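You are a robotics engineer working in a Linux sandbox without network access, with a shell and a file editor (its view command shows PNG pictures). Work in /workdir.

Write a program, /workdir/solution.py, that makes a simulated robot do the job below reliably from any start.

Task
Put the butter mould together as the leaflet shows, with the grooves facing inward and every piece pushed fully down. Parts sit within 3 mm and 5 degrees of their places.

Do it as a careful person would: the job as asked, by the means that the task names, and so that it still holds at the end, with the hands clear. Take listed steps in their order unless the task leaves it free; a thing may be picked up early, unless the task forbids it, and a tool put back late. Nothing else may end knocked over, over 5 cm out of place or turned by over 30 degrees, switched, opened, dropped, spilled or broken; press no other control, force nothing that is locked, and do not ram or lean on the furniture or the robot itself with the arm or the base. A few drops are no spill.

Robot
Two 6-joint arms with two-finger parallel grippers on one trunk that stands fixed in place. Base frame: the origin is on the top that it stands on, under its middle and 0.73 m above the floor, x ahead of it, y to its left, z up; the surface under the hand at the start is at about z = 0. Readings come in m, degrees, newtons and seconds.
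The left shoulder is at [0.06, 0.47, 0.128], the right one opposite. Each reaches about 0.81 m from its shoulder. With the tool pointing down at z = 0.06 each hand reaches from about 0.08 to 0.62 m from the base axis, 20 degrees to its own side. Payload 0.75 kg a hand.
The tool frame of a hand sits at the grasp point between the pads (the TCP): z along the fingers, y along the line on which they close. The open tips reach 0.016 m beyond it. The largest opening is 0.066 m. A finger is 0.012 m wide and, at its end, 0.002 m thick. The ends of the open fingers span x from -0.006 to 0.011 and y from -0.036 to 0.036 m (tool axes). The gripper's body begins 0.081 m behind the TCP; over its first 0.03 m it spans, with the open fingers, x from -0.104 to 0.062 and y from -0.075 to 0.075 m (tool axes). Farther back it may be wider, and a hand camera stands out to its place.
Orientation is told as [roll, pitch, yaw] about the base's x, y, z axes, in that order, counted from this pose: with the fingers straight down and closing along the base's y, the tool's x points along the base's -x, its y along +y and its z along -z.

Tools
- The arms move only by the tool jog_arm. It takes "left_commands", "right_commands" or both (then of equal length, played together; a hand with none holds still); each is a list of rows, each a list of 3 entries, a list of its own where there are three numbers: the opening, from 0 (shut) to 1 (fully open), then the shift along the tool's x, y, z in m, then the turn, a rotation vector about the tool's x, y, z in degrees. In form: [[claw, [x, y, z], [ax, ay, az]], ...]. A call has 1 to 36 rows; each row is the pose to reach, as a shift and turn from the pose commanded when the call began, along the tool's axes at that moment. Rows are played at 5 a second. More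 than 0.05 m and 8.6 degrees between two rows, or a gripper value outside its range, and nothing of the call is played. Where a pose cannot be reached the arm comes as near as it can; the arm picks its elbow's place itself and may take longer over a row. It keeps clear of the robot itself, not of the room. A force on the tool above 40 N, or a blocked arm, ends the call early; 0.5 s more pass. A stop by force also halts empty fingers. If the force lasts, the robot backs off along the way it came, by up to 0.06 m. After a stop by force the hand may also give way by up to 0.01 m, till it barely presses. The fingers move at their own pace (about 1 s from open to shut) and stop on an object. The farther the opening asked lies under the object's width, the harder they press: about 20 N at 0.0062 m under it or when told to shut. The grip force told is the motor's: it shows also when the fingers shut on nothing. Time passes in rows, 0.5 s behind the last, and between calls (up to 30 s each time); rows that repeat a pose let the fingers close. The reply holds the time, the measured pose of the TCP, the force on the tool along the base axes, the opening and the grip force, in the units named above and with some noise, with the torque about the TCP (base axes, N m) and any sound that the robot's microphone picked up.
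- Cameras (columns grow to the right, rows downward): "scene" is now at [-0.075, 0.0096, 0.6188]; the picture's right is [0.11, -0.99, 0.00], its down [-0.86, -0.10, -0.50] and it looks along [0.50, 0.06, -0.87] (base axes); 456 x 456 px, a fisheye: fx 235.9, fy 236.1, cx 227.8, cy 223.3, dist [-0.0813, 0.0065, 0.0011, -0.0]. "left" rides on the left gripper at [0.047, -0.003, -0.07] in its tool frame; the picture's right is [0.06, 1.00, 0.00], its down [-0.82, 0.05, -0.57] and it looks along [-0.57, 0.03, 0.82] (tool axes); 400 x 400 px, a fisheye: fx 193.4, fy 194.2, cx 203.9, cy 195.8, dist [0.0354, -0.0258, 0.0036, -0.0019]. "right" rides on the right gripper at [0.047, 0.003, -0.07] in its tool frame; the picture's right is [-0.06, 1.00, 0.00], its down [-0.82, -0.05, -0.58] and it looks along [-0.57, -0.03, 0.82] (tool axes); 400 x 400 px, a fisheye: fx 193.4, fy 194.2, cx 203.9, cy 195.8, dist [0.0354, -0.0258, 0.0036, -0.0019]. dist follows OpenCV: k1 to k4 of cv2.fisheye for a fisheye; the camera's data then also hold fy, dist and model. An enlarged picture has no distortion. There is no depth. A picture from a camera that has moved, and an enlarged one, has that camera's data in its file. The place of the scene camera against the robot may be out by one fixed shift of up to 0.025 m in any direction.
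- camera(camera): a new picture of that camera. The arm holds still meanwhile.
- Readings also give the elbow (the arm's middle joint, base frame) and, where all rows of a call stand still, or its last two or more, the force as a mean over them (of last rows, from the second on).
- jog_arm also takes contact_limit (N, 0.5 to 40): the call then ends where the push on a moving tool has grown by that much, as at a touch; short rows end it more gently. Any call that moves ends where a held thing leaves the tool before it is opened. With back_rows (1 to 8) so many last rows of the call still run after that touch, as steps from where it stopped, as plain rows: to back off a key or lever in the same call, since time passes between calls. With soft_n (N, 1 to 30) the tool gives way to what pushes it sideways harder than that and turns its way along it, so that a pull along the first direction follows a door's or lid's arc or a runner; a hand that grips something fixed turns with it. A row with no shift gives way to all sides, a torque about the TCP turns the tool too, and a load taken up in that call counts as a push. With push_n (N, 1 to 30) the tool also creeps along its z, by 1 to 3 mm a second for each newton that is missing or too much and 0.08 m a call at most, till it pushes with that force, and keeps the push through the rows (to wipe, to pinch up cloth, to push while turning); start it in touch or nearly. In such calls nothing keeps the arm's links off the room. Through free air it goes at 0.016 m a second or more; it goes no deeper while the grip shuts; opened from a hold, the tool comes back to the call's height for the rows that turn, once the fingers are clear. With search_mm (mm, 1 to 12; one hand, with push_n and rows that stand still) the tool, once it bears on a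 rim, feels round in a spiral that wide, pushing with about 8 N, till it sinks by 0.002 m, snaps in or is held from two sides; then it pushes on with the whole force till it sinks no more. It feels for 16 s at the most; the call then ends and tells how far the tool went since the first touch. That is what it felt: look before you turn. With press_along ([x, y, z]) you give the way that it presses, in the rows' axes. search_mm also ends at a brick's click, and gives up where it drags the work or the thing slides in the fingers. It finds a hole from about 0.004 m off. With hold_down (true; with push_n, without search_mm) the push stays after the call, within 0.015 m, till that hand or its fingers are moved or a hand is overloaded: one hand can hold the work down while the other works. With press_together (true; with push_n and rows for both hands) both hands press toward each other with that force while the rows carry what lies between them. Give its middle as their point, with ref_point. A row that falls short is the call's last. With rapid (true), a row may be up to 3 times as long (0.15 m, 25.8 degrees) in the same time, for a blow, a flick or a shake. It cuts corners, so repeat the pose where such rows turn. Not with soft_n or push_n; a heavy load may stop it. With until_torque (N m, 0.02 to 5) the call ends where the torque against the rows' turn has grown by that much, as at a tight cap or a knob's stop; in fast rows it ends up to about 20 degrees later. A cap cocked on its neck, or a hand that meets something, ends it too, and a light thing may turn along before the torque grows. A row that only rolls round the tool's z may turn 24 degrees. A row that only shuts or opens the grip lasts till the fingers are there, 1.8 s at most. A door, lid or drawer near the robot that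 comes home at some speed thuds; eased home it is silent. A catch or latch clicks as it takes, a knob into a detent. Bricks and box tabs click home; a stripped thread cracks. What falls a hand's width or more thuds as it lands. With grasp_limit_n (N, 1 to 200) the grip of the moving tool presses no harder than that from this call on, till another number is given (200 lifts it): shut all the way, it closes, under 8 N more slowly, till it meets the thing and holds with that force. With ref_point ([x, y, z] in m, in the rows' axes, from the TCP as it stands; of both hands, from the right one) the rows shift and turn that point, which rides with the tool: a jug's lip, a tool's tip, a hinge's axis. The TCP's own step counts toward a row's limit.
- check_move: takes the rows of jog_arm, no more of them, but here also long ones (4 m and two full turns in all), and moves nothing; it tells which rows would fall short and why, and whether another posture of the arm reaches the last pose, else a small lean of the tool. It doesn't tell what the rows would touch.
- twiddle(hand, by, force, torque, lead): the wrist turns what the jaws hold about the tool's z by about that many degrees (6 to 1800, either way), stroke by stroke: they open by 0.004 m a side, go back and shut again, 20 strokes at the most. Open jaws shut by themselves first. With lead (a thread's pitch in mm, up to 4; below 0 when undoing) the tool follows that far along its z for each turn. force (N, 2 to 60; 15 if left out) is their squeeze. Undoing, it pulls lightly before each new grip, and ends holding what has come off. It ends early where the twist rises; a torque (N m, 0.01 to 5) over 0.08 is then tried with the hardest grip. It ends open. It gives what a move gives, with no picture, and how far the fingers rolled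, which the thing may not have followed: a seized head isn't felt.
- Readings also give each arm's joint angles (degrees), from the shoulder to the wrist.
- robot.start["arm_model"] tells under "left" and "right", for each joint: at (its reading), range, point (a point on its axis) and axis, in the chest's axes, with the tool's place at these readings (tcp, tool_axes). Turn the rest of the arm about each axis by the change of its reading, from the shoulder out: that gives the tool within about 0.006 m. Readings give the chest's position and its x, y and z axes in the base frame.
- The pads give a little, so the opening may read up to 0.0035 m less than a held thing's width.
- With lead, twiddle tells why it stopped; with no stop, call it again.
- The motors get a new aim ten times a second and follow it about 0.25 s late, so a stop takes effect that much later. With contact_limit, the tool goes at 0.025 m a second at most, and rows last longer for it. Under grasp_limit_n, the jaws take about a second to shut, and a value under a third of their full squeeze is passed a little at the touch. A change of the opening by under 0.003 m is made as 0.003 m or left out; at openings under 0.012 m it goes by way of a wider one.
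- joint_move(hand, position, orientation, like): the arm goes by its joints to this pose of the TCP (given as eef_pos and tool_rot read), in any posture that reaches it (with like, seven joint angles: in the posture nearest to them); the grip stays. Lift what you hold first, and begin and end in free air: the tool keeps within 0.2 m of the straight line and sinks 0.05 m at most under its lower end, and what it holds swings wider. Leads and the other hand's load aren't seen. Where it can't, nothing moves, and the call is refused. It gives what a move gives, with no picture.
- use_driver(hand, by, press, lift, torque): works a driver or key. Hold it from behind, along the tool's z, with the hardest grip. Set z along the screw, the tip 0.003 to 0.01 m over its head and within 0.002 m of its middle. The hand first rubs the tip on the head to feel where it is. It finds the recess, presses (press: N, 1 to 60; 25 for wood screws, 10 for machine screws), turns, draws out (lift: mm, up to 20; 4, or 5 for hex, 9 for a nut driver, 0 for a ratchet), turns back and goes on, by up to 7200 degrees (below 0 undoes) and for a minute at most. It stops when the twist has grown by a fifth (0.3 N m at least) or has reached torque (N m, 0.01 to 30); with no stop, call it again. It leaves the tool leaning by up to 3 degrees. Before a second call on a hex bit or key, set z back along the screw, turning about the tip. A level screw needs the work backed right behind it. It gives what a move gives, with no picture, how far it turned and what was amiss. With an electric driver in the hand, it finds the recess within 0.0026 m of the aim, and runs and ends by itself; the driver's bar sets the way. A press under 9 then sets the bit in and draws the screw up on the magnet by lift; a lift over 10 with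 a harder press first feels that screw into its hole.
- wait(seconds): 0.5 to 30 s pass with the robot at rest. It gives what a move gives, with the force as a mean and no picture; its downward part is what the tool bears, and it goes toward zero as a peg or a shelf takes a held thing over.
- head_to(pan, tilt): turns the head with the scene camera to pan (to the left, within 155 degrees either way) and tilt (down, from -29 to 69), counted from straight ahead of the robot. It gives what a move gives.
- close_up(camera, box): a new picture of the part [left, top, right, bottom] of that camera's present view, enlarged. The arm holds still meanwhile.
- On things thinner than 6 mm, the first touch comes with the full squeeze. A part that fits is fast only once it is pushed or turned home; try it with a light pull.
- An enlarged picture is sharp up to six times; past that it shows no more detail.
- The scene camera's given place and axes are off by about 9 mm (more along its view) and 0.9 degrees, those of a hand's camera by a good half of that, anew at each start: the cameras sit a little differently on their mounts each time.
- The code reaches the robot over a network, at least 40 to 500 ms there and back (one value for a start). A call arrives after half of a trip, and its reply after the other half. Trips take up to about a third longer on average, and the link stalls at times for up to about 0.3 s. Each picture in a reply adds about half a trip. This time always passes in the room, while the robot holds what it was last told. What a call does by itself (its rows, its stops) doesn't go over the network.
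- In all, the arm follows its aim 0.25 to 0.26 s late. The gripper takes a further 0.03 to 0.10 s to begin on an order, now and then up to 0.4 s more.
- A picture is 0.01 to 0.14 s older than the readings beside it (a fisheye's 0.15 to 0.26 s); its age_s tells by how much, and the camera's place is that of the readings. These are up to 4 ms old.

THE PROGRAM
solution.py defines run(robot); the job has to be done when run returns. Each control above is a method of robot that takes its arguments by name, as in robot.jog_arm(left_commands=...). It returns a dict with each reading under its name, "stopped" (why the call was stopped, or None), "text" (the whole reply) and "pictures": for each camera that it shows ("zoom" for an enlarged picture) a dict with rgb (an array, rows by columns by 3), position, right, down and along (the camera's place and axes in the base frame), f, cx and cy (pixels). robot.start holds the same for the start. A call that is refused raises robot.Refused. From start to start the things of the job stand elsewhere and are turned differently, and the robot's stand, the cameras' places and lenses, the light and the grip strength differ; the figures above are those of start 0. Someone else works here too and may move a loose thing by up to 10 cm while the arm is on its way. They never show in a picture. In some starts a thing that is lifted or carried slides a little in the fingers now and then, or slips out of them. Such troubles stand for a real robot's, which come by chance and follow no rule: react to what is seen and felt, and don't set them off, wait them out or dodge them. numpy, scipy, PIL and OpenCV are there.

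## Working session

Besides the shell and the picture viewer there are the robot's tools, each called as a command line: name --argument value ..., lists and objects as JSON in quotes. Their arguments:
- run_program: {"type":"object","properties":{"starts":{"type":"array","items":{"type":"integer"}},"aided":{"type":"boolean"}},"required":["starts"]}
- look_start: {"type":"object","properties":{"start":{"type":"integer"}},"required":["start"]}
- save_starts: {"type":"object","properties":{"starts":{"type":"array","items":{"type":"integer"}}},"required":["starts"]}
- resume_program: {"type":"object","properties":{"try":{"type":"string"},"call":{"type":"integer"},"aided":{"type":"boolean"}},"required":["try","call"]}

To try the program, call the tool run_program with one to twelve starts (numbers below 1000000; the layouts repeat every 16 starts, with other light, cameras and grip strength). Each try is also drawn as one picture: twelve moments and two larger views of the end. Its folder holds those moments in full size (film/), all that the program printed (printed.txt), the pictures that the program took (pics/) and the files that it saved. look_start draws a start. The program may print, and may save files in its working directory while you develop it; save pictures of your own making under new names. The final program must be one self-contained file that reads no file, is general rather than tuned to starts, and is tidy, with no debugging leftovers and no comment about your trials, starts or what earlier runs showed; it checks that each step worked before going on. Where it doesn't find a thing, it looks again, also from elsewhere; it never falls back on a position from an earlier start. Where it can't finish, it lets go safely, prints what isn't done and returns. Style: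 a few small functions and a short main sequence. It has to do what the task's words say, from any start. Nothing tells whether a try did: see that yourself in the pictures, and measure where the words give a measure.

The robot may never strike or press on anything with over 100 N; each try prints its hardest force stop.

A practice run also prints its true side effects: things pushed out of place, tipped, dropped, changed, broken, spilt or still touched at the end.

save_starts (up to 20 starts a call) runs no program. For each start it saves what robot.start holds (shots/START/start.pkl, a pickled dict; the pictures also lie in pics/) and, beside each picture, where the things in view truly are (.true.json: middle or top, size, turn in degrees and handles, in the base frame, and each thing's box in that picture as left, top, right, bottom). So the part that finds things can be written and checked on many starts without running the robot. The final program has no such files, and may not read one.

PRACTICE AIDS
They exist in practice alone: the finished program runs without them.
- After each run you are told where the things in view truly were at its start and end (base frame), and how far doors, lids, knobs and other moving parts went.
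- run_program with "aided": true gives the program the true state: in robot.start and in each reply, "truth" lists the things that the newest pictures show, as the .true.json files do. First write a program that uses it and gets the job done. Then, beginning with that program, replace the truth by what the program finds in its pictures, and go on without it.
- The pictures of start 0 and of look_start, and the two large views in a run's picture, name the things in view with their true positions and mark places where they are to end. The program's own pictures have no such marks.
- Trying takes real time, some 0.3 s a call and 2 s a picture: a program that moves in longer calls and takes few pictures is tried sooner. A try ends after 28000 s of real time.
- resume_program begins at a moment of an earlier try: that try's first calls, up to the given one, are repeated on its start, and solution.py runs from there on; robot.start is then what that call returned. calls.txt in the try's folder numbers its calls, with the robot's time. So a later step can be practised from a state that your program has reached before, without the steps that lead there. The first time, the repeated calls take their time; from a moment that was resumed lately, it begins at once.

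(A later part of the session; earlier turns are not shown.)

```bash
cd /workdir && cat src/c_arm.py src/d_bench.py
```

```text
# ---------------------------------------------------------------- the arms

UPPER_ARM, FOREARM, WRIST, KINK = np.hypot(0.3, 0.06), 0.3, 0.2, np.arctan2(0.06, 0.3)
LIMITS = DEG * np.array([(-165, 165), (-85, 78), (8, 160), (-165, 165), (-100, 121), (-168, 168)])
FINGERS_DOWN = np.diag([-1.0, 1, -1, 1])
FULL_OPENING = 66 * MM
FINGERTIP = np.array([2.8, 0, 16]) * MM
FINGER = Shape([], rough=[block((-2, 8), (0, 2.3), (16, -45), (-25, 30), (5.5, 29)),
                          block((-25, 30), (5.5, 31), (-45, -78))], spacing=1.5 * MM)
PALM = Shape([], rough=[block((-28, 30), (-80, 80), (-78, -104)), block((30, 62), (-18, 18), (-72, -100)),
                        block((-110, -30), (-27, 27), (-92, -150)), block((-32, 32), (-36, 36), (-104, -200))])
LINKS = (Shape([], rough=[block((-60, 35), (-35, 35), (150, 335))]),
         Shape([], rough=[block((-35, 35), (-38, 38), (-30, 335))]))


def finger_marks():
    """The finger with the three edges that outline it for its own hand's camera."""
    shape = Shape([], rough=[block((0, 1), (1, 2), (0, 1))])
    lines = MM * np.array([[(-14.5, 3.5, -20), (-1.65, 0, 16)], [(-1.65, 0, 16), (7.2, 0, 16)],
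                           [(8.25, 1.9, 16), (15.4, 17.8, -20)]])
    shape.points = np.vstack([np.linspace(a, b, 30)[1:-1] for a, b in lines])
    shape.tangents = np.repeat([(b - a) / norm(b - a) for a, b in lines], 28, 0)
    return shape


def gripper(hand, opening, finger=FINGER):
    return [Frame('palm', None, hand, PALM, 2 * MM)] + [
        Frame('finger', np.diag([1.0, s, 1, 1]) @ shift(y=opening / 2), hand, finger, 1 * MM) for s in SIDES]


def link_poses(shoulder, q):
    upper = shift(*shoulder) @ turn('z', q[0]) @ turn('y', q[1])
    fore = upper @ shift(z=UPPER_ARM) @ turn('y', q[2])
    wrist = fore @ shift(z=FOREARM) @ turn('z', q[3]) @ turn('y', q[4]) @ turn('z', q[5])
    return upper, fore, wrist @ shift(z=WRIST)


def joints_for(shoulder, pose):
    """Joint angles for a tool pose; the elbow straightens where the pose is out of reach."""
    x, y, z = pose[:3, 3] - WRIST * pose[:3, 2] - shoulder
    waist = np.arctan2(y, x)
    elbow = np.arccos(np.clip((x * x + y * y + z * z - UPPER_ARM ** 2 - FOREARM ** 2)
                              / (2 * UPPER_ARM * FOREARM), -1, 1))
    lean = (np.arctan2(np.hypot(x, y), z)
            - np.arctan2(FOREARM * np.sin(elbow), UPPER_ARM + FOREARM * np.cos(elbow)))
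    rest = (turn('z', waist) @ turn('y', lean + elbow)).T @ pose
    side = 1 if abs(np.arctan2(rest[1, 2], rest[0, 2])) < 120 * DEG else -1
    return np.array([waist, lean, elbow, np.arctan2(side * rest[1, 2], side * rest[0, 2]),
                     side * np.arccos(np.clip(rest[2, 2], -1, 1)), np.arctan2(side * rest[2, 1], -side * rest[2, 0])])


def within_reach(q):
    return bool(((q > LIMITS[:, 0]) & (q < LIMITS[:, 1])).all())


def listed(values):
    return [float(v) for v in values]


class Arm:
    """One arm. `hand` is where its tool truly is: the readings, corrected by what its camera saw."""

    FRICTION = DEG * np.array([0.25, 0.4, 0.44, 0.11, 0.11, 0.24])
    BIAS_DOUBT = np.r_[DEG * np.array([0.7, 0.5, 0.5, 2.5, 2.5, 2.5]), MM * np.array([13, 13, 4])]
    GAP_DOUBT = spread(2.5, 0.55)

    def __init__(self, robot, name):
        self.robot, self.name = robot, name
        self.shoulder = np.add(robot.start['chest position'], robot.start['arm_model'][name]['point'][1])
        self.hand = Frame(name + ' hand')
        self.grip = Frame(name + ' grip', shift(*FINGERTIP), self.hand)
        self.held, self.grasp, self.claw = None, None, 1.0
        self.bias, self.bias_doubt = np.zeros(9), np.diag(self.BIAS_DOUBT ** 2)
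        self.gap, self.learnt_at = np.zeros(6), np.full(6, np.inf)
        self.droop = DEG * np.array([0, 0.75, 0.55, 0, 0, 0])
        self.read(robot.start)
        self.aim, self.lag = None, np.zeros(6)
        self.camera = Frame(name, inv(self.hand.pose) @ camera_pose(robot.start['pictures'][name]), self.hand)

    def read(self, reply):
        pose = shift(*reply[self.name + '_eef_pos'])
        pose[:3, :3] = Rotation.from_euler('xyz', reply[self.name + '_tool_rot'], degrees=True).as_matrix()
        self.q = joints_for(self.shoulder, pose @ FINGERS_DOWN)
        self.opening, self.support = reply[self.name + '_opening'], reply[self.name + '_force'][2]
        self.hand.local = self.tool_at(self.q)
        self.reply = reply

    def model(self, q, change=0):
        """The tool's pose by the joints' offsets and the shoulder's shift, as far as they are known."""
        bias = self.bias + change
        return link_poses(self.shoulder + bias[6:], q + bias[:6])[2]

    def tool_at(self, q):
        return nudged(self.model(q), self.gap)

    def joints(self, pose):
        """The joint readings at which the tool truly has this pose."""
        return joints_for(self.shoulder + self.bias[6:], nudged(pose, -self.gap)) - self.bias[:6]

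    def hand_doubt(self):
        """How the hand's pose depends on the bias, and the covariance of that pose."""
        slopes = np.array([step_between(self.model(self.q), self.model(self.q, d)) for d in 1e-5 * np.eye(9)]).T / 1e-5
        return slopes, slopes @ self.bias_doubt @ slopes.T + np.diag(self.GAP_DOUBT ** 2)

    def doubt(self):
        return np.sqrt(np.diag(self.hand_doubt()[1]))

    def learn(self):
        """Takes over the hand's seen pose; in a new posture it also improves the bias."""
        if abs(self.q - self.learnt_at).max() > 15 * DEG:
            slopes, doubt = self.hand_doubt()
            surprise = step_between(self.model(self.q), self.hand.pose)
            gain = self.bias_doubt @ slopes.T @ inv(doubt) / max(1, surprise @ inv(doubt) @ surprise / 16)
            self.bias, self.bias_doubt = self.bias + gain @ surprise, self.bias_doubt - gain @ slopes @ self.bias_doubt
            self.learnt_at = self.q
        self.gap = step_between(self.model(self.q), self.hand.pose)

    def body(self, q=None, opening=None):
        """Links, palm and fingers, as they are or as they would be at other joint readings."""
        hand = self.hand if q is None else Frame('hand', self.tool_at(q))
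        links = link_poses(self.shoulder, (self.q if q is None else q) + self.bias[:6])
        return ([Frame('link', pose, None, shape, 5 * MM) for pose, shape in zip(links, LINKS)]
                + gripper(hand, self.opening if opening is None else opening))

    def load(self, q):
        """The held part as it would be at these joint readings."""
        if not self.held:
            return []
        return [Frame('load', self.tool_at(q) @ inv(self.hand.pose) @ self.held.pose, shape=self.held.shape)]

    def perform(self, control, aim, **arguments):
        """Makes a call that sends the motors to an aim, and keeps track of where they are aimed after it."""
        try:
            reply = control(**arguments)
        except self.robot.Refused as refusal:
            raise Trouble(f'{self.name} arm refused to move: {refusal}') from refusal
        self.read(reply)
        self.aim = None if reply['stopped'] else aim
        if reply['stopped']:
            raise Trouble(f'{self.name} arm stopped: {reply["stopped"]}')
        if 'out of reach' in reply['text']:
            self.aim, self.lag = self.q - self.droop, np.zeros(6)

    def command(self, aim):
        """Sends the motors to an aim, by the joints."""
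        pose = link_poses(self.shoulder, aim)[2]
        mirror = -1 if self.name == 'left' else 1
        like = np.array([mirror * aim[0], aim[1] - KINK, 0, aim[2] + KINK, mirror * aim[3], aim[4], mirror * aim[5]])
        angles = Rotation.from_matrix((pose @ FINGERS_DOWN)[:3, :3]).as_euler('xyz', degrees=True)
        self.perform(self.robot.joint_move, aim, hand=self.name, position=listed(pose[:3, 3]),
                     orientation=listed(angles), like=listed(like / DEG))

    def swing(self, q):
        """Goes by the joints to these readings, allowing for droop and friction."""
        travel = q - self.q
        self.lag = self.FRICTION * np.clip(travel / DEG, -1, 1)
        self.command(q - self.droop + self.lag)
        self.droop = np.where(abs(travel) > 1.5 * DEG, self.q - self.aim + self.lag, self.droop)

    def relax(self):
        """Stops pressing on anything."""
        self.swing(self.q)

    def glide(self, step, speed=0.05, **limits):
        """Moves the tool straight by a shift and turn along the base's axes, taking up the joints' play first."""
        if self.aim is None:
            self.relax()
        slack = np.r_[self.q[0], (self.aim - self.lag)[1:]]
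        start, here = (link_poses(self.shoulder, q)[2] for q in (self.aim, slack))
        count = int(np.clip(np.ceil(max(norm(step[:3]) * 5 / speed, norm(step[3:]) / (4 * DEG))), 1, 30))
        path = np.array([joints_for(self.shoulder, nudged(here, share * step))
                         for share in np.linspace(0, 1, count + 1)])
        self.lag = self.FRICTION * np.sign(path[-1] - path[0]) * (abs(path[-1] - path[0]) > 0.1 * DEG)
        steps = [step_between(np.eye(4), inv(start) @ link_poses(self.shoulder, q + self.lag)[2]) for q in path]
        rows = [[float(self.claw), listed(s[:3]), listed(s[3:] / DEG)] for s in steps]
        self.perform(self.robot.jog_arm, path[-1] + self.lag, **{self.name + '_commands': rows}, **limits)

    def open_to(self, width):
        self.claw = min(1, width / FULL_OPENING)
        self.glide(np.zeros(6))

    def arrive(self, pose, badness):
        """Comes down to a pose, again and again till the joints stop close enough to it."""
        q = self.joints(pose)
        away = self.joints(shift(z=12 * MM) @ pose) - q
        away = np.where(away < -0.02 * DEG, -1, 1) * np.maximum(abs(away), 2 * self.FRICTION + 0.5 * DEG)
        for attempt in range(7):
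            self.lag = -self.FRICTION * np.sign(away)
            aim = q - self.droop + self.lag
            self.command(aim + away)
            self.command(aim)
            print('   arrive', attempt, (step_between(pose, self.hand.pose) / spread(1, 1)).round(2), round(badness(), 2))  #D
            if (self.hand.pose - pose)[2, 3] > (8 if attempt else 16) * MM:
                raise Trouble(f'something is in the way of the {self.name} hand')
            self.droop = self.droop + (self.q - q) / (1.4 + 0.5 * attempt)
            if badness() < 1 + 0.15 * attempt:
                return


# ---------------------------------------------------------------- the bench and what is seen of it

PATIENCE = 1800  # seconds of computing before the job is given up
WIDTHS = (0.5, 1, 1, 1.5, 1.5, 2.5)
GRIP_DOUBT = np.array([3 * MM, 0.6 * MM, 4 * MM, 2 * DEG, 4 * DEG, 1 * DEG])


def attitudes(shape):
    pitches = (0, 12, 24) if shape is LONG_BOARD else (0, 20, 45, 70, 90)
    return [turn('y', pitch * DEG) @ turn('x', roll * DEG)
            for pitch in pitches for roll in np.arange(0, 360 if pitch < 90 else 1, 22.5)]


def camera_pose(picture):
    pose = shift(*picture['position'])
    pose[:3, :3] = Rotation.from_matrix(np.c_[picture['right'], picture['down'], picture['along']]).as_matrix()
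    return pose


class Bench:
    """The robot, the things on the table, and the looks that keep their poses up to date."""

    def __init__(self, robot):
        self.robot, self.deadline = robot, time.process_time() + PATIENCE
        self.arms = [Arm(robot, 'left'), Arm(robot, 'right')]
        self.scene, self.levelled, self.earlier = Frame('scene'), False, None
        self.leaflet, self.base = Frame('leaflet', shape=LEAFLET), Frame('base', shape=BASE)
        self.rack, self.presser = Frame('rack', shape=RACK), Frame('presser', shape=PRESSER)
        self.long_boards = [Frame('long board', shift(0, y, 0.006), self.rack, LONG_BOARD) for y in (-0.06, 0)]
        self.end_boards = [Frame('end board', shift(x, 0.06, 0.006), self.rack, END_BOARD) for x in (-0.06, 0.06)]
        self.yokes = [Frame('yoke', shape=YOKE) for _ in SIDES]
        self.parts = self.long_boards + self.end_boards + self.yokes + [self.presser]
        self.everything = [self.leaflet, self.base, self.rack, *self.parts[::-1]]
        self.lost, self.setbacks, self.failed = {t for t in self.everything if not t.parent}, 0, []
        self.pole = Frame('pole', shape=POLE)
        self.feet = [Frame('foot', shift(*arm.shoulder[:2]), shape=ARM_FOOT) for arm in self.arms]
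        self.fixtures = [self.pole] + self.feet

    def other(self, arm):
        return self.arms[arm is self.arms[0]]

    def group(self, thing):
        """The thing and what is known to stand on it."""
        return [t for t in self.everything if t is thing or thing in t.chain and t not in self.lost]

    @property
    def known(self):
        return [t for t in self.everything if self.lost.isdisjoint(t.chain)]

    @property
    def things(self):
        """What is known to be on the table, or on something there."""
        return [t for t in self.known if all(t is not arm.held for arm in self.arms)]

    def read(self, reply):
        for arm in self.arms:
            arm.read(reply)

    def enlarge(self, camera, points, margin=12):
        """An enlarged picture of the part of a camera's view that holds these points."""
        lens = self.robot.start['pictures'][camera.name]
        local = apply(inv(camera.pose), points)
        radial = norm(local[:, :2], axis=1) + 1e-9
        angle = np.minimum(np.arctan2(radial, local[:, 2]), 0.95)
        offsets = local[:, :2] * (lens['f'] * (angle + lens['dist'][0] * angle ** 3) / radial)[:, None]
        limit = (0.85 if camera is self.scene else 0.72) * lens['f']
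        box = np.clip([offsets.min(0) - margin, offsets.max(0) + margin],
                      [[-limit], [30 - limit]], [[limit - 30], [limit]])
        box = np.clip(box + [lens['cx'], lens['cy']], 0, len(lens['rgb']) - 1)
        return self.robot.close_up(camera=camera.name, box=[int(v) for v in box.ravel()])['pictures']['zoom']

    def view(self, camera, things, margin=25):
        points = np.vstack([apply(t.pose, t.shape.points) for t in things])
        picture = self.enlarge(camera, points, 10 if camera is self.scene else margin)
        robot = [self.pole] + [piece for arm in self.arms for piece in arm.body()]
        return View(camera, picture['rgb'], picture['f'], (picture['cx'], picture['cy']), robot)

    def overview(self):
        tiles = [np.array([(x, y, 0) for x in xs for y in np.linspace(middle - 0.19, middle + 0.19, 3)])
                 for middle in (0, -0.38, 0.38) for xs in ((0.31, 0.7), (-0.04, 0.29))]
        robot = self.fixtures + [piece for arm in self.arms for piece in arm.body(arm.q)]
        return View(self.scene, *mosaic([self.enlarge(self.scene, points) for points in tiles]), robot)

    def check(self, thing, view):
        """Follows a loose thing in a view, and counts a thing as lost if the view does not show it in its place."""
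        thing.local = before = thing.home if thing.parent else thing.local
        sigma = spread(0.7, 2.5) if thing.parent else spread(4, 2, flat=True)
        self.lost.discard(thing)
        seen = Fit({thing: sigma}).solve([view], self.group(thing), self.known, (0.3, 1, 3))
        if belied(seen) or thing.parent and thing.shape.apart(before, thing.local) > 6 * MM:
            self.lost.add(thing)
        if thing in self.lost or thing.parent:
            thing.local = before

    def unexplained(self, view, mask):
        covered = np.zeros(mask.shape, np.uint8)
        for solid in self.known + view.robot:
            for corners in solid.shape.corners:
                silhouette(view, apply(solid.pose, corners), covered)
        return cv2.morphologyEx(np.uint8(mask & (covered == 0)), cv2.MORPH_OPEN, np.ones((3, 3)))

    def find(self, thing, view, mask):
        """Searches the whole table for a thing that stands upright, together with what stands on it."""
        group, last, found = self.group(thing), thing.pose, []
        sigma = spread(4, 2.5, flat=True) + [0, 0, 0 if self.levelled else 12 * MM, 0, 0, 0]
        self.lost.add(thing)
        thing.put(np.eye(4))
        for pose in [last] + candidates(view, group, self.unexplained(view, mask), table_spots(view, 6 * MM), 6):
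            thing.put(pose)
            quality = support(Fit({thing: sigma}).solve([view], group, self.known + group))
            if quality > 0.45 and clearance([thing], self.things + self.fixtures) > -12 * MM:
                found.append((quality + 0.04 * (pose is last), thing.pose))
        thing.put(max(found, key=first, default=(0, last))[1])
        if found:
            self.lost.remove(thing)

    def perches(self, shape, pose, eye):
        """The poses along a line of sight at which a shape rests on the table or on other things, lowest first."""
        ray, blocked = eye - apply(pose, shape.middle), True
        for height in np.arange(0, 0.12, 1 * MM) - shape.bottom(pose):
            place = shift(*ray * height / ray[2]) @ pose
            borne, blocked = blocked, any(
                clearance([Frame('probe', shift(z=z) @ place, shape=shape)], self.things) < -1.8 * MM for z in (0, 3 * MM))
            if borne and not blocked:
                yield place

    def settle(self, thing, eye):
        """Slides a thing along a line of sight to where it can rest."""
        pose, shape = thing.pose, thing.shape
        level = moved_about(pose, shape.middle, tilt_of(pose))
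        for place in self.perches(shape, level if shape.apart(level, pose) < 2.5 * MM else pose, eye):
            thing.put(place)
            if shape.bottom(place) > shape.bottom(pose) - 25 * MM:
                return

    def weigh(self, thing, pose, views, hands):
        """Fits a lost thing from a guess and lets it settle. Gives (evidence, pose, least support)."""
        group = self.group(thing)
        solids = self.known + group
        thing.put(pose)
        rough = Fit({thing: spread(6, 6), **hands})
        rough.solve(views, group, solids)
        self.settle(thing, views[0].camera.pose[:3, 3])
        seen = Fit({thing: spread(1.5, 1.5, thing.lies_flat), **hands}).solve(views, group, solids)
        shown = [support(own) for view in views if (own := [s for s in seen if s.view is view]) or view is views[-1]]
        outcome = evidence(seen), thing.pose, min(shown)
        rough.restore(rough.expected)
        return outcome

    def guesses(self, thing, view, last):
        """The likeliest poses of a lost thing in one view; a part may lie in any attitude."""
        mask, spots, back = colour_masks(view)[0], table_spots(view, 6 * MM), inv(self.leaflet.pose)
        poses, eye = [last @ turn('x', lean * DEG) for lean in (0, -18, 18)], view.camera.pose[:3, 3]
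        if self.leaflet in self.known:
            spots = spots[~LEAFLET.hides(apply(back, eye), apply(back, spots), 0)]
        if view.camera is self.scene and self.earlier and self.setbacks < 4:
            mask &= changes(view, self.earlier)
        for attitude in attitudes(thing.shape) if thing in self.parts else [np.eye(4)]:
            thing.put(thing.shape.resting(attitude))
            poses += candidates(view, self.group(thing), mask, spots, 3)
        weighed = sorted((self.weigh(thing, pose, [view], {}) for pose in poses), key=first)
        weighed += [self.weigh(thing, place, [view], {}) for _, pose, _ in weighed[-5:] if thing in self.parts
                    for place in list(self.perches(thing.shape, pose, eye))[1:]]
        weighed.sort(key=lambda w: -w[0] * (2 if norm((w[1] - last)[:3, 3]) < 15 * MM else 1))
        ranked = [pose for _, pose, _ in weighed]
        return [a for i, a in enumerate(ranked) if all(thing.shape.apart(a, b) > 2 * MM for b in ranked[:i])][:5]

    def identify(self, thing, guesses, overview, arm, view):
        """Takes a lost thing as found if a hand's view bears out one of the guesses, or one turned over."""
        middle = thing.shape.middle
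        flips = [np.eye(4)] + [shift(*middle) @ turn(axis, np.pi) @ shift(*-middle) for axis in 'xyz']
        weighed = [self.weigh(thing, pose @ flip, [overview, view], {arm.hand: arm.doubt() / 2})
                   for pose in guesses for flip in flips]
        merit, pose, shown = max(weighed, key=first)
        thing.put(pose @ flips[1] if thing.shape is END_BOARD and pose[2, 2] < 0 else pose)
        if shown > 0.7 and merit > 0.36 * len(thing.shape.points):
            self.lost.remove(thing)
        return thing not in self.lost

    def register(self, arm, view):
        """Fits a hand to the known things in its view, and sets their edges aside."""
        free = {t: spread(1.5, 0.7, flat=True) for t in self.things if not t.parent}
        view.forget(Fit({arm.hand: arm.doubt(), **free}).solve([view], self.things, self.known, (0.5, 1, 1)))

    def level(self, view):
        """Corrects the scene camera so that the things found stand on the table."""
        standing = [t for t in self.things if not t.parent]
        for thing in standing:
            ray = thing.pose[:3, 3] - self.scene.pose[:3, 3]
            thing.local = shift(*(-ray * thing.pose[2, 3] / ray[2])) @ thing.local
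        for _ in range(2):
            seen = sightings([view], [t for t in self.things if t is not self.leaflet], self.known)
            free = {self.scene: spread(12, 0.8), **{t: spread(20, 3, flat=True) for t in standing}}
            Fit(free).refine(seen, (6, 5, 4, 3, 2))
            for thing in standing:
                Fit({thing: spread(4, 1.5, flat=True)}).solve([view], self.group(thing), self.known)
        self.levelled = True

    def survey(self):
        """Checks every thing in the scene camera, and finds anew those that were moved across the table."""
        view = self.overview()
        wood, paper = colour_masks(view)
        for thing in self.things:
            if not thing.parent:
                self.check(thing, view)
        for thing in self.everything:
            if (thing in self.lost or self.setbacks) and not (thing.parent or self.levelled and thing in self.parts):
                self.find(thing, view, paper if thing is self.leaflet else wood)
        if not self.levelled:
            self.level(view)
        for thing in self.things:
            if thing.parent:
                self.check(thing, view)
        return view

    def calibrate(self, arm):
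        """Finds how a hand's camera sits on its mount, from the outlines of the half-open fingers."""
        fingers = gripper(arm.hand, arm.opening, finger_marks())[1:]
        view = self.view(arm.camera, fingers)
        view.robot = []
        sigma = np.r_[MM * np.array([3.5, 3.5, 6]), [0.4 * DEG] * 3]
        seen = Fit({arm.camera: sigma}).solve([view], fingers, [], (1, 1, 1.5, 1.5, 2, 2))
        return len(seen) == 2 and min(support([s]) for s in seen) > 0.75

    def look(self, arms, target, loose=None):
        """Fits the hands, and what they hold, to the target and what stands together with it."""
        self.read(self.robot.wait(seconds=1))
        root, scene = target.chain[-1], self.scene.local
        standing = self.group(root)
        loads = [arm.held for arm in arms if arm.held]
        views = [self.view(camera, standing + loads) for camera in [self.scene] + [arm.camera for arm in arms]]
        for thing in standing:
            thing.local = thing.home if thing.parent else thing.local
        free = {t: spread(0.6, 0.4, flat=True) for t in standing}
        free.update({root: spread(2.5, 1.5, standing[0].lies_flat), self.scene: spread(1.2, 0.12)})
        free.update({arm.hand: arm.doubt() for arm in arms})
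        free.update({arm.grip: GRIP_DOUBT for arm in arms if arm.held})
        if loose:
            free[loose] = spread(2, 2)
        fit = Fit(free)
        for view in views:
            seen = fit.solve([view], standing, self.known, WIDTHS)
        if loads:
            seen = fit.solve(views, loads, self.known, WIDTHS)
        wanted = loads or [target]
        if not self.bears_out(seen, wanted):
            fit.restore(fit.expected)
            raise Trouble(f'the {wanted[0].name} is not where it was expected')
        self.scene.local = scene
        for arm in arms:
            if support([s for s in seen if s.view.camera is arm.camera]) > 0.55:
                arm.learn()

    def bears_out(self, seen, wanted):
        """Whether the hands' cameras show the wanted things as fitted, and the scene camera does not object."""
        by_hands = [s for s in seen if s.view.camera is not self.scene]
        return (min(support(by_hands), support([s for s in by_hands if s.thing in wanted])) > 0.55
                and not belied([s for s in seen if s not in by_hands]))
```

```bash
cd /workdir && cat src/e_plan.py
```

```text
# ---------------------------------------------------------------- planning grasps and carries

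Grasp = namedtuple('Grasp', 'tool width opening depth cost')
Way = namedtuple('Way', 'cost arm grasp pose')
# For a pinch from the top: height of the fingertips, width there, and how far off the middle it may be, in mm.
PINCHES = {LONG_BOARD: (34, 14, 36), END_BOARD: (32, 10, 20), YOKE: (37.6, 18, 28), PRESSER: (33, 26, 0)}
LIFT = 40 * MM
TABLE_TOP = Frame('table', shape=TABLE)


def encloses(shape, tool, width):
    """Whether nearly shut fingers have a part between them without touching it, even if they are a little off."""
    hands = [piece for s in SIDES for piece in gripper(Frame('hand', tool @ shift(5 * MM * s)), width)]
    return clearance(hands, [Frame('part', shape=shape)]) > 0


@lru_cache(None)
def grasps(shape):
    """Ways to pinch a part from its top, in its own frame."""
    height, width, aside = MM * np.array(PINCHES[shape])
    spins, found = range(0, 360, 30 if shape is PRESSER else 180), []
    for along, spin, tilt in itertools.product({0, -aside, aside}, spins, DEG * np.arange(-60, 61, 10)):
        tool = shift(along, 0, height) @ turn('z', spin * DEG) @ turn('y', tilt) @ FINGERS_DOWN @ shift(*-FINGERTIP)
        depth = (shape.high[2] - height) / np.cos(tilt) + 5 * MM * abs(np.tan(tilt))
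        if encloses(shape, tool, width + 12 * MM):
            found.append(Grasp(tool, width, width + 18 * MM, depth, 2.0 * bool(along)))
    return found


def odd_grasps(part):
    """Random ways to pinch two opposite faces of a part as it lies. Those that face a hand at its top cost more."""
    shape, down, way_in = part.shape, -part.pose[2, :3], np.arange(0, 0.09, 1 * MM)
    takers = np.array([grasp.tool[:3, 2] for grasp in grasps(shape) if lean_of(grasp.tool) < 35 * DEG])
    for _ in range(6000):
        (low, high), axis = RANDOM.choice(shape.corners)[[0, -1]], RANDOM.integers(3)
        across, width = np.eye(3)[axis] * RANDOM.choice(SIDES), (high - low)[axis]
        tip = (low + high) / 2 + RANDOM.uniform(-1, 1, 3) * (1 - abs(across)) * ((high - low) / 2 - 3 * MM).clip(0)
        tool = shift(*tip)
        tool[:3, :3] = Rotation.align_vectors([across, down], [(0, 1, 0), (0, 0, 1)], [np.inf, 1])[0].as_matrix()
        tool = tool @ turn('y', RANDOM.uniform(-40, 40) * DEG)
        depth = way_in[shape.distance(tip - np.outer(way_in, tool[:3, 2])) < 2 * MM].max()
        opening = min(width + RANDOM.uniform(8, 18) * MM, FULL_OPENING)
        lever = norm(np.cross(tip - shape.points.mean(0), across))
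        if opening - width > 5 * MM and depth > 8 * MM:
            cost = (lever / (33 * MM)) ** 2 + 10 * MM / (opening - width) + (12 * MM / depth) ** 2
            cost += 8 * max(0, (takers @ -tool[:3, 2]).min() - 0.5)
            yield Grasp(tool @ shift(*-FINGERTIP), width, opening, depth, cost)


def lean_of(tool):
    """The angle between the fingers and straight down."""
    return np.arccos(np.clip(-tool[2, 2], -1, 1))


def drawn_back(tool, grasp, gap):
    return tool @ shift(z=-grasp.depth - gap)


def stations(arm, pose, grasp, rise):
    """Joint readings for holding a part at a pose, for holding it above, and for coming off it."""
    tool = pose @ grasp.tool
    return np.array([arm.joints(p) for p in (tool, shift(z=rise) @ tool, drawn_back(tool, grasp, 30 * MM))])


def reach_cost(arm, pose, grasp, rise):
    """How awkward it is for an arm to take or leave a part at a pose."""
    lean = lean_of(pose @ grasp.tool)
    if lean > 65 * DEG:
        return np.inf
    q = stations(arm, pose, grasp, rise)
    if not within_reach(q) or q[:, 2].min() < 18 * DEG or abs(q - q[0]).max() > 50 * DEG:
        return np.inf
    return ((lean / (30 * DEG)) ** 2 + (25 * DEG / q[:, 2].min()) ** 2
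            + max(0, abs(q[0, 5]) / DEG - 155) / 5 + max(0, 25 - abs(q[0, 4]) / DEG) / 5)


def clear_of_feet(bench, arm, q, opening):
    """Whether the robot, which goes by its readings, lets a gripper come this near to the foot of an arm."""
    palm, *fingers = gripper(Frame('hand', link_poses(arm.shoulder, q)[2]), opening)
    return clearance([palm], bench.feet) > 15 * MM and clearance(fingers, bench.feet) > 27 * MM


def fits(bench, arm, part, pose, grasp, rise):
    """Whether the arm can take or leave a part at a pose without touching anything else."""
    others = [t for t in bench.things if t is not part] + bench.fixtures + [TABLE_TOP]
    places = stations(arm, pose, grasp, rise)
    bodies = (arm.body(q, grasp.opening - 4 * MM) for q in places)
    return clear_of_feet(bench, arm, places[0], grasp.opening) and all(
        clearance(body[:3], others) > 10 * MM and clearance(body[3:], others) > 0.5 * MM for body in bodies)


def holds_at(bench, pose, choice):
    """(cost, arm, grasp) for each grasp that an arm reaches. Grasps like those that failed cost more."""
    def penalty(grasp):
        return 2 * sum(norm(step_between(pose @ grasp.tool, tool) / spread(15, 20)) < 1 for tool in bench.failed)
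    rated = [(reach_cost(arm, pose, grasp, LIFT) / 2 + grasp.cost + penalty(grasp), arm, grasp)
             for arm in bench.arms for grasp in choice]
    return sorted((hold for hold in rated if hold[0] < np.inf), key=first)


def free_holds(bench, part, pose, choice):
    return ((cost, arm, grasp) for cost, arm, grasp in holds_at(bench, pose, choice)
            if encloses(part.shape, grasp.tool, grasp.opening) and fits(bench, arm, part, pose, grasp, LIFT))


def present_hold(arm):
    return 0, arm, arm.grasp._replace(tool=inv(arm.held.pose) @ arm.hand.pose)


def best_carry(bench, part, holds, targets, rise):
    ways = [Way(cost + reach_cost(arm, pose, grasp, rise), arm, grasp, pose)
            for cost, arm, grasp in holds for pose in targets]
    return next((way for way in sorted(ways, key=first)[:20]
                 if way.cost < np.inf and fits(bench, way.arm, part, way.pose, way.grasp, rise)), None)


def relays(bench, part, holds, attitude):
    """Ways to set a part down on free spots of the table."""
    others = [t for t in bench.things if t is not part] + bench.fixtures
    for x, y, yaw in RANDOM.uniform([0.1, -0.3, -np.pi], [0.5, 0.3, np.pi], (1000 if holds else 0, 3)):
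        spot = shift(x, y) @ turn('z', yaw) @ part.shape.resting(attitude)
        way = clearance([Frame('spot', spot, shape=part.shape)], others) > 20 * MM and best_carry(
            bench, part, holds, [spot], LIFT)
        if way:
            yield way


def spare_spot(bench, part, holds, attitude):
    return min(itertools.islice(relays(bench, part, holds, attitude), 10), key=first, default=None)


def plan(bench, part, holds, seats, rise):
    """The next carry for a part: to one of its seats, or to a spot from where a seat is in easier reach."""
    direct = best_carry(bench, part, holds, seats, rise)
    if direct and direct.cost < 4:
        return direct
    options = [(direct.cost - 2, direct)] if direct else []
    central = [grasp for grasp in grasps(part.shape) if not grasp.cost]
    for way in itertools.islice(relays(bench, part, holds[:12], np.eye(4)), 25):
        onward = best_carry(bench, part, holds_at(bench, way.pose, central), seats, rise)
        if onward and fits(bench, onward.arm, part, way.pose, onward.grasp, LIFT):
            options.append((way.cost + onward.cost, way))
    return min(options, key=first, default=(0, None))[1]


def meeting(bench, part, giver, hold):
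    """The way for the other hand to take a part by its top, somewhere in the air, from the hand that holds it."""
    taker, side, ways = bench.other(giver), np.sign(giver.shoulder[1]), []
    for grasp in grasps(part.shape):
        fingers, tilt = [hold.tool[:3, 2], grasp.tool[:3, 2]], lean_of(grasp.tool) / DEG
        if tilt < 45 and -0.6 < np.dot(*fingers) < 0.6 and clearance(
                *(gripper(Frame('hand', g.tool), g.opening) for g in (hold, grasp))) > 6 * MM:
            between = shift(0.3, 0, 0.24)
            between[:3, :3] = Rotation.align_vectors([(0, -side, -1), (0, side, -1)], fingers)[0].as_matrix()
            for pose in (nudged(between, step) for step in RANDOM.normal(size=(8, 6)) * spread(40, 15)):
                cost = reach_cost(giver, pose, hold, 0) + reach_cost(taker, pose, grasp, 0)
                ways.append(Way(cost + 2 * grasp.cost + (tilt / 20) ** 2, taker, grasp, pose))
    obstacles = [t for t in bench.things if t is not part] + bench.fixtures + [TABLE_TOP]
    for way in sorted((way for way in ways if way.cost < np.inf), key=first)[:30]:
        giving, taking = (arm.body(arm.joints(way.pose @ g.tool)) for arm, g in ((giver, hold), (taker, way.grasp)))
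        if (clearance(giving + taking + [Frame('load', way.pose, shape=part.shape)], obstacles) > 30 * MM
                and min(clearance(giving[:2], taking), clearance(giving, taking[:2])) > 30 * MM):
            return way
    return None


def shoves(bench, part, choice):
    """Random ways for the fingertips to push a part sideways, rated by how well it can be pinched afterwards."""
    others = [t for t in bench.things if t is not part] + bench.fixtures
    middle, corners = apply(part.pose, part.shape.middle), apply(part.pose, part.shape.corners)
    least, heights = min(clearance([part], others), 0) - 2 * MM, corners[..., 2]
    for heading, length, tilt in RANDOM.uniform([-np.pi, 0.04, -30 * DEG], [np.pi, 0.16, 30 * DEG], (4000, 3)):
        onward, rise = turn('z', heading)[:3, 0], max(0, RANDOM.uniform(-1, 1) * max(0, np.ptp(heights) - 10 * MM))
        poses = [shift(*onward * along) @ part.pose for along in np.linspace(0, length, 8)]
        tip = middle + onward * (((corners[heights > heights.min() + rise - 1 * MM] - middle) @ onward).min() - 12 * MM)
        tool = shift(*tip[:2], heights.min() + rise + 4 * MM) @ turn('z', heading + RANDOM.choice([0, np.pi]))
        grasp = Grasp(inv(part.pose) @ tool @ turn('y', tilt) @ FINGERS_DOWN @ shift(*-FINGERTIP), 0, 14 * MM, 0.03, 0)
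        arm = bench.arms[RANDOM.integers(2)]
        cost = max(reach_cost(arm, pose, grasp, 0) for pose in poses) / 2 + 15 * length
        if cost < 5 and all(clearance([Frame('part', pose, shape=part.shape)], others) > least
                            and fits(bench, arm, part, pose, grasp, 0) for pose in poses):
            cost += rise / (10 * MM) + next(free_holds(bench, part, poses[-1], choice), [30])[0]
            yield Way(cost, arm, grasp, poses[-1])


# ---------------------------------------------------------------- moving about

LEVERS = np.array([5, 5, 3, 2, 2.5, 1.2])


def waypoints(arm, goal):
    """Joint readings above both ends of a move, and some at random in between."""
    ends, lift = (arm.q, goal), np.array([0, -1, 0, 0, 1, 0]) * DEG
    stops = [arm.joints(shift(z=z) @ arm.tool_at(q)) for q in ends for z in (0.03, 0.07, 0.12, 0.18)]
    stops += [q + k * lift for q in ends for k in (6, 14, 22)]
    for _ in range(50):
        detour = RANDOM.uniform([-25, -40, -25, 0, 0, -50], [25, 0, 35, 0, 0, 50]) * DEG
        detour[4] = -detour[1] - detour[2]
        stops.append(arm.q + RANDOM.uniform(-0.2, 1.2, 6).clip(0, 1) * (goal - arm.q) + detour)
    return [q for q in stops if within_reach(q)]


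def route(bench, arm, goal):
    """The shortest chain of waypoints to a goal that keeps clear of everything."""
    other = bench.other(arm)
    obstacles = bench.things + bench.fixtures + [TABLE_TOP] + other.body() + other.load(other.q)

    def room(q):
        return clearance(arm.body(q)[1:] + arm.load(q), obstacles)
    stops = np.array([arm.q, goal] + [q for q in waypoints(arm, goal) if room(q) > 24 * MM])
    ends = np.r_[room(arm.q), room(goal), np.ones(len(stops) - 2)]
    needed = np.minimum(np.minimum.outer(ends, ends) - 2 * MM, 22 * MM)
    lengths = norm((stops[:, None] - stops) * LEVERS, axis=2)
    costs = 0.3 + lengths * (1 + (22 * MM - needed) / (10 * MM))

    @lru_cache(None)
    def blocked(a, b):
        along = RANDOM.permutation(np.linspace(stops[a], stops[b], 3 + int(lengths[a, b] / 0.15)))
        return any(room(q) < needed[a, b] for q in along)
    while (onward := dijkstra(costs, indices=1, return_predecessors=True)[1])[0] > 0:
        path = [0]
        while path[-1] != 1:
            path.append(onward[path[-1]])
        leg = next((leg for leg in zip(path, path[1:]) if blocked(*leg)), None)
        if not leg:
            return stops[path[1:]]
        costs[leg] = costs[leg[::-1]] = np.inf
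    raise Trouble(f'no free way for the {arm.name} arm')


def travel(bench, arm, goal):
    for stop in route(bench, arm, goal):
        for q in np.linspace(arm.q, stop, 2 + int(abs(stop - arm.q).max() / (50 * DEG)))[1:]:
            arm.swing(q)


def park(bench, arm):
    aside = arm.joints(shift(0.3, np.sign(arm.shoulder[1]) * 0.5, 0.24) @ FINGERS_DOWN)
    if abs(arm.q - aside).max() > 6 * DEG:
        travel(bench, arm, aside)


def viewpoint(arm, point, bearing, elevation, distance, above=20 * DEG):
    """Joint readings that put a point in the hand's picture, by an angle beyond its fingertips."""
    tool = turn('z', bearing) @ turn('y', elevation - 55 * DEG - above) @ FINGERS_DOWN
    ray = np.array([np.cos(bearing) * np.cos(elevation), np.sin(bearing) * np.cos(elevation), -np.sin(elevation)])
    tool[:3, 3] = point - distance * ray - apply(tool, arm.camera.local[:3, 3])
    return arm.joints(tool)


def watch(bench, arm, sight, busy, elevations, variety):
    """Brings an arm to where it sees a thing best, past the pieces of the busy arm. Tells whether it could."""
    middle, points = (apply(sight.pose, a) for a in (sight.shape.middle, sight.shape.outline))
    screens = [(t.shape, inv(t.pose)) for t in bench.things + [bench.pole] + busy]
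    options = []
    for bearing, elevation, distance in itertools.product(range(0, 360, 15), elevations, (0.23, 0.3, 0.38)):
        q = viewpoint(arm, middle, bearing * DEG, elevation * DEG, distance)
        if within_reach(q) and q[2] > 20 * DEG and abs(q[4]) > 12 * DEG and abs(q[3]) < 80 * DEG:
            eye = (arm.tool_at(q) @ arm.camera.local)[:3, 3]
            slant = abs(np.sin(bearing * DEG - np.arctan2(sight.pose[1, 0], sight.pose[0, 0])))
            hidden = np.any([shape.hides(apply(back, eye), apply(back, points), 0) for shape, back in screens], 0)
            merit = (0.5 + min(slant, 0.8)) * np.cos(elevation * DEG) / distance ** 0.7 * (1 - hidden.mean()) ** 2
            options.append((merit * RANDOM.uniform(1, 1 + variety), q))
    obstacles = bench.things + bench.fixtures + [TABLE_TOP, sight] + busy
    free = (q for _, q in sorted(options, key=first, reverse=True) if clearance(arm.body(q), obstacles) > 28 * MM)
    for q in itertools.islice(free, 3):
        try:
            travel(bench, arm, q)
            return True
        except Trouble as trouble:
            print('Trying another viewpoint:', trouble)
    return False
```

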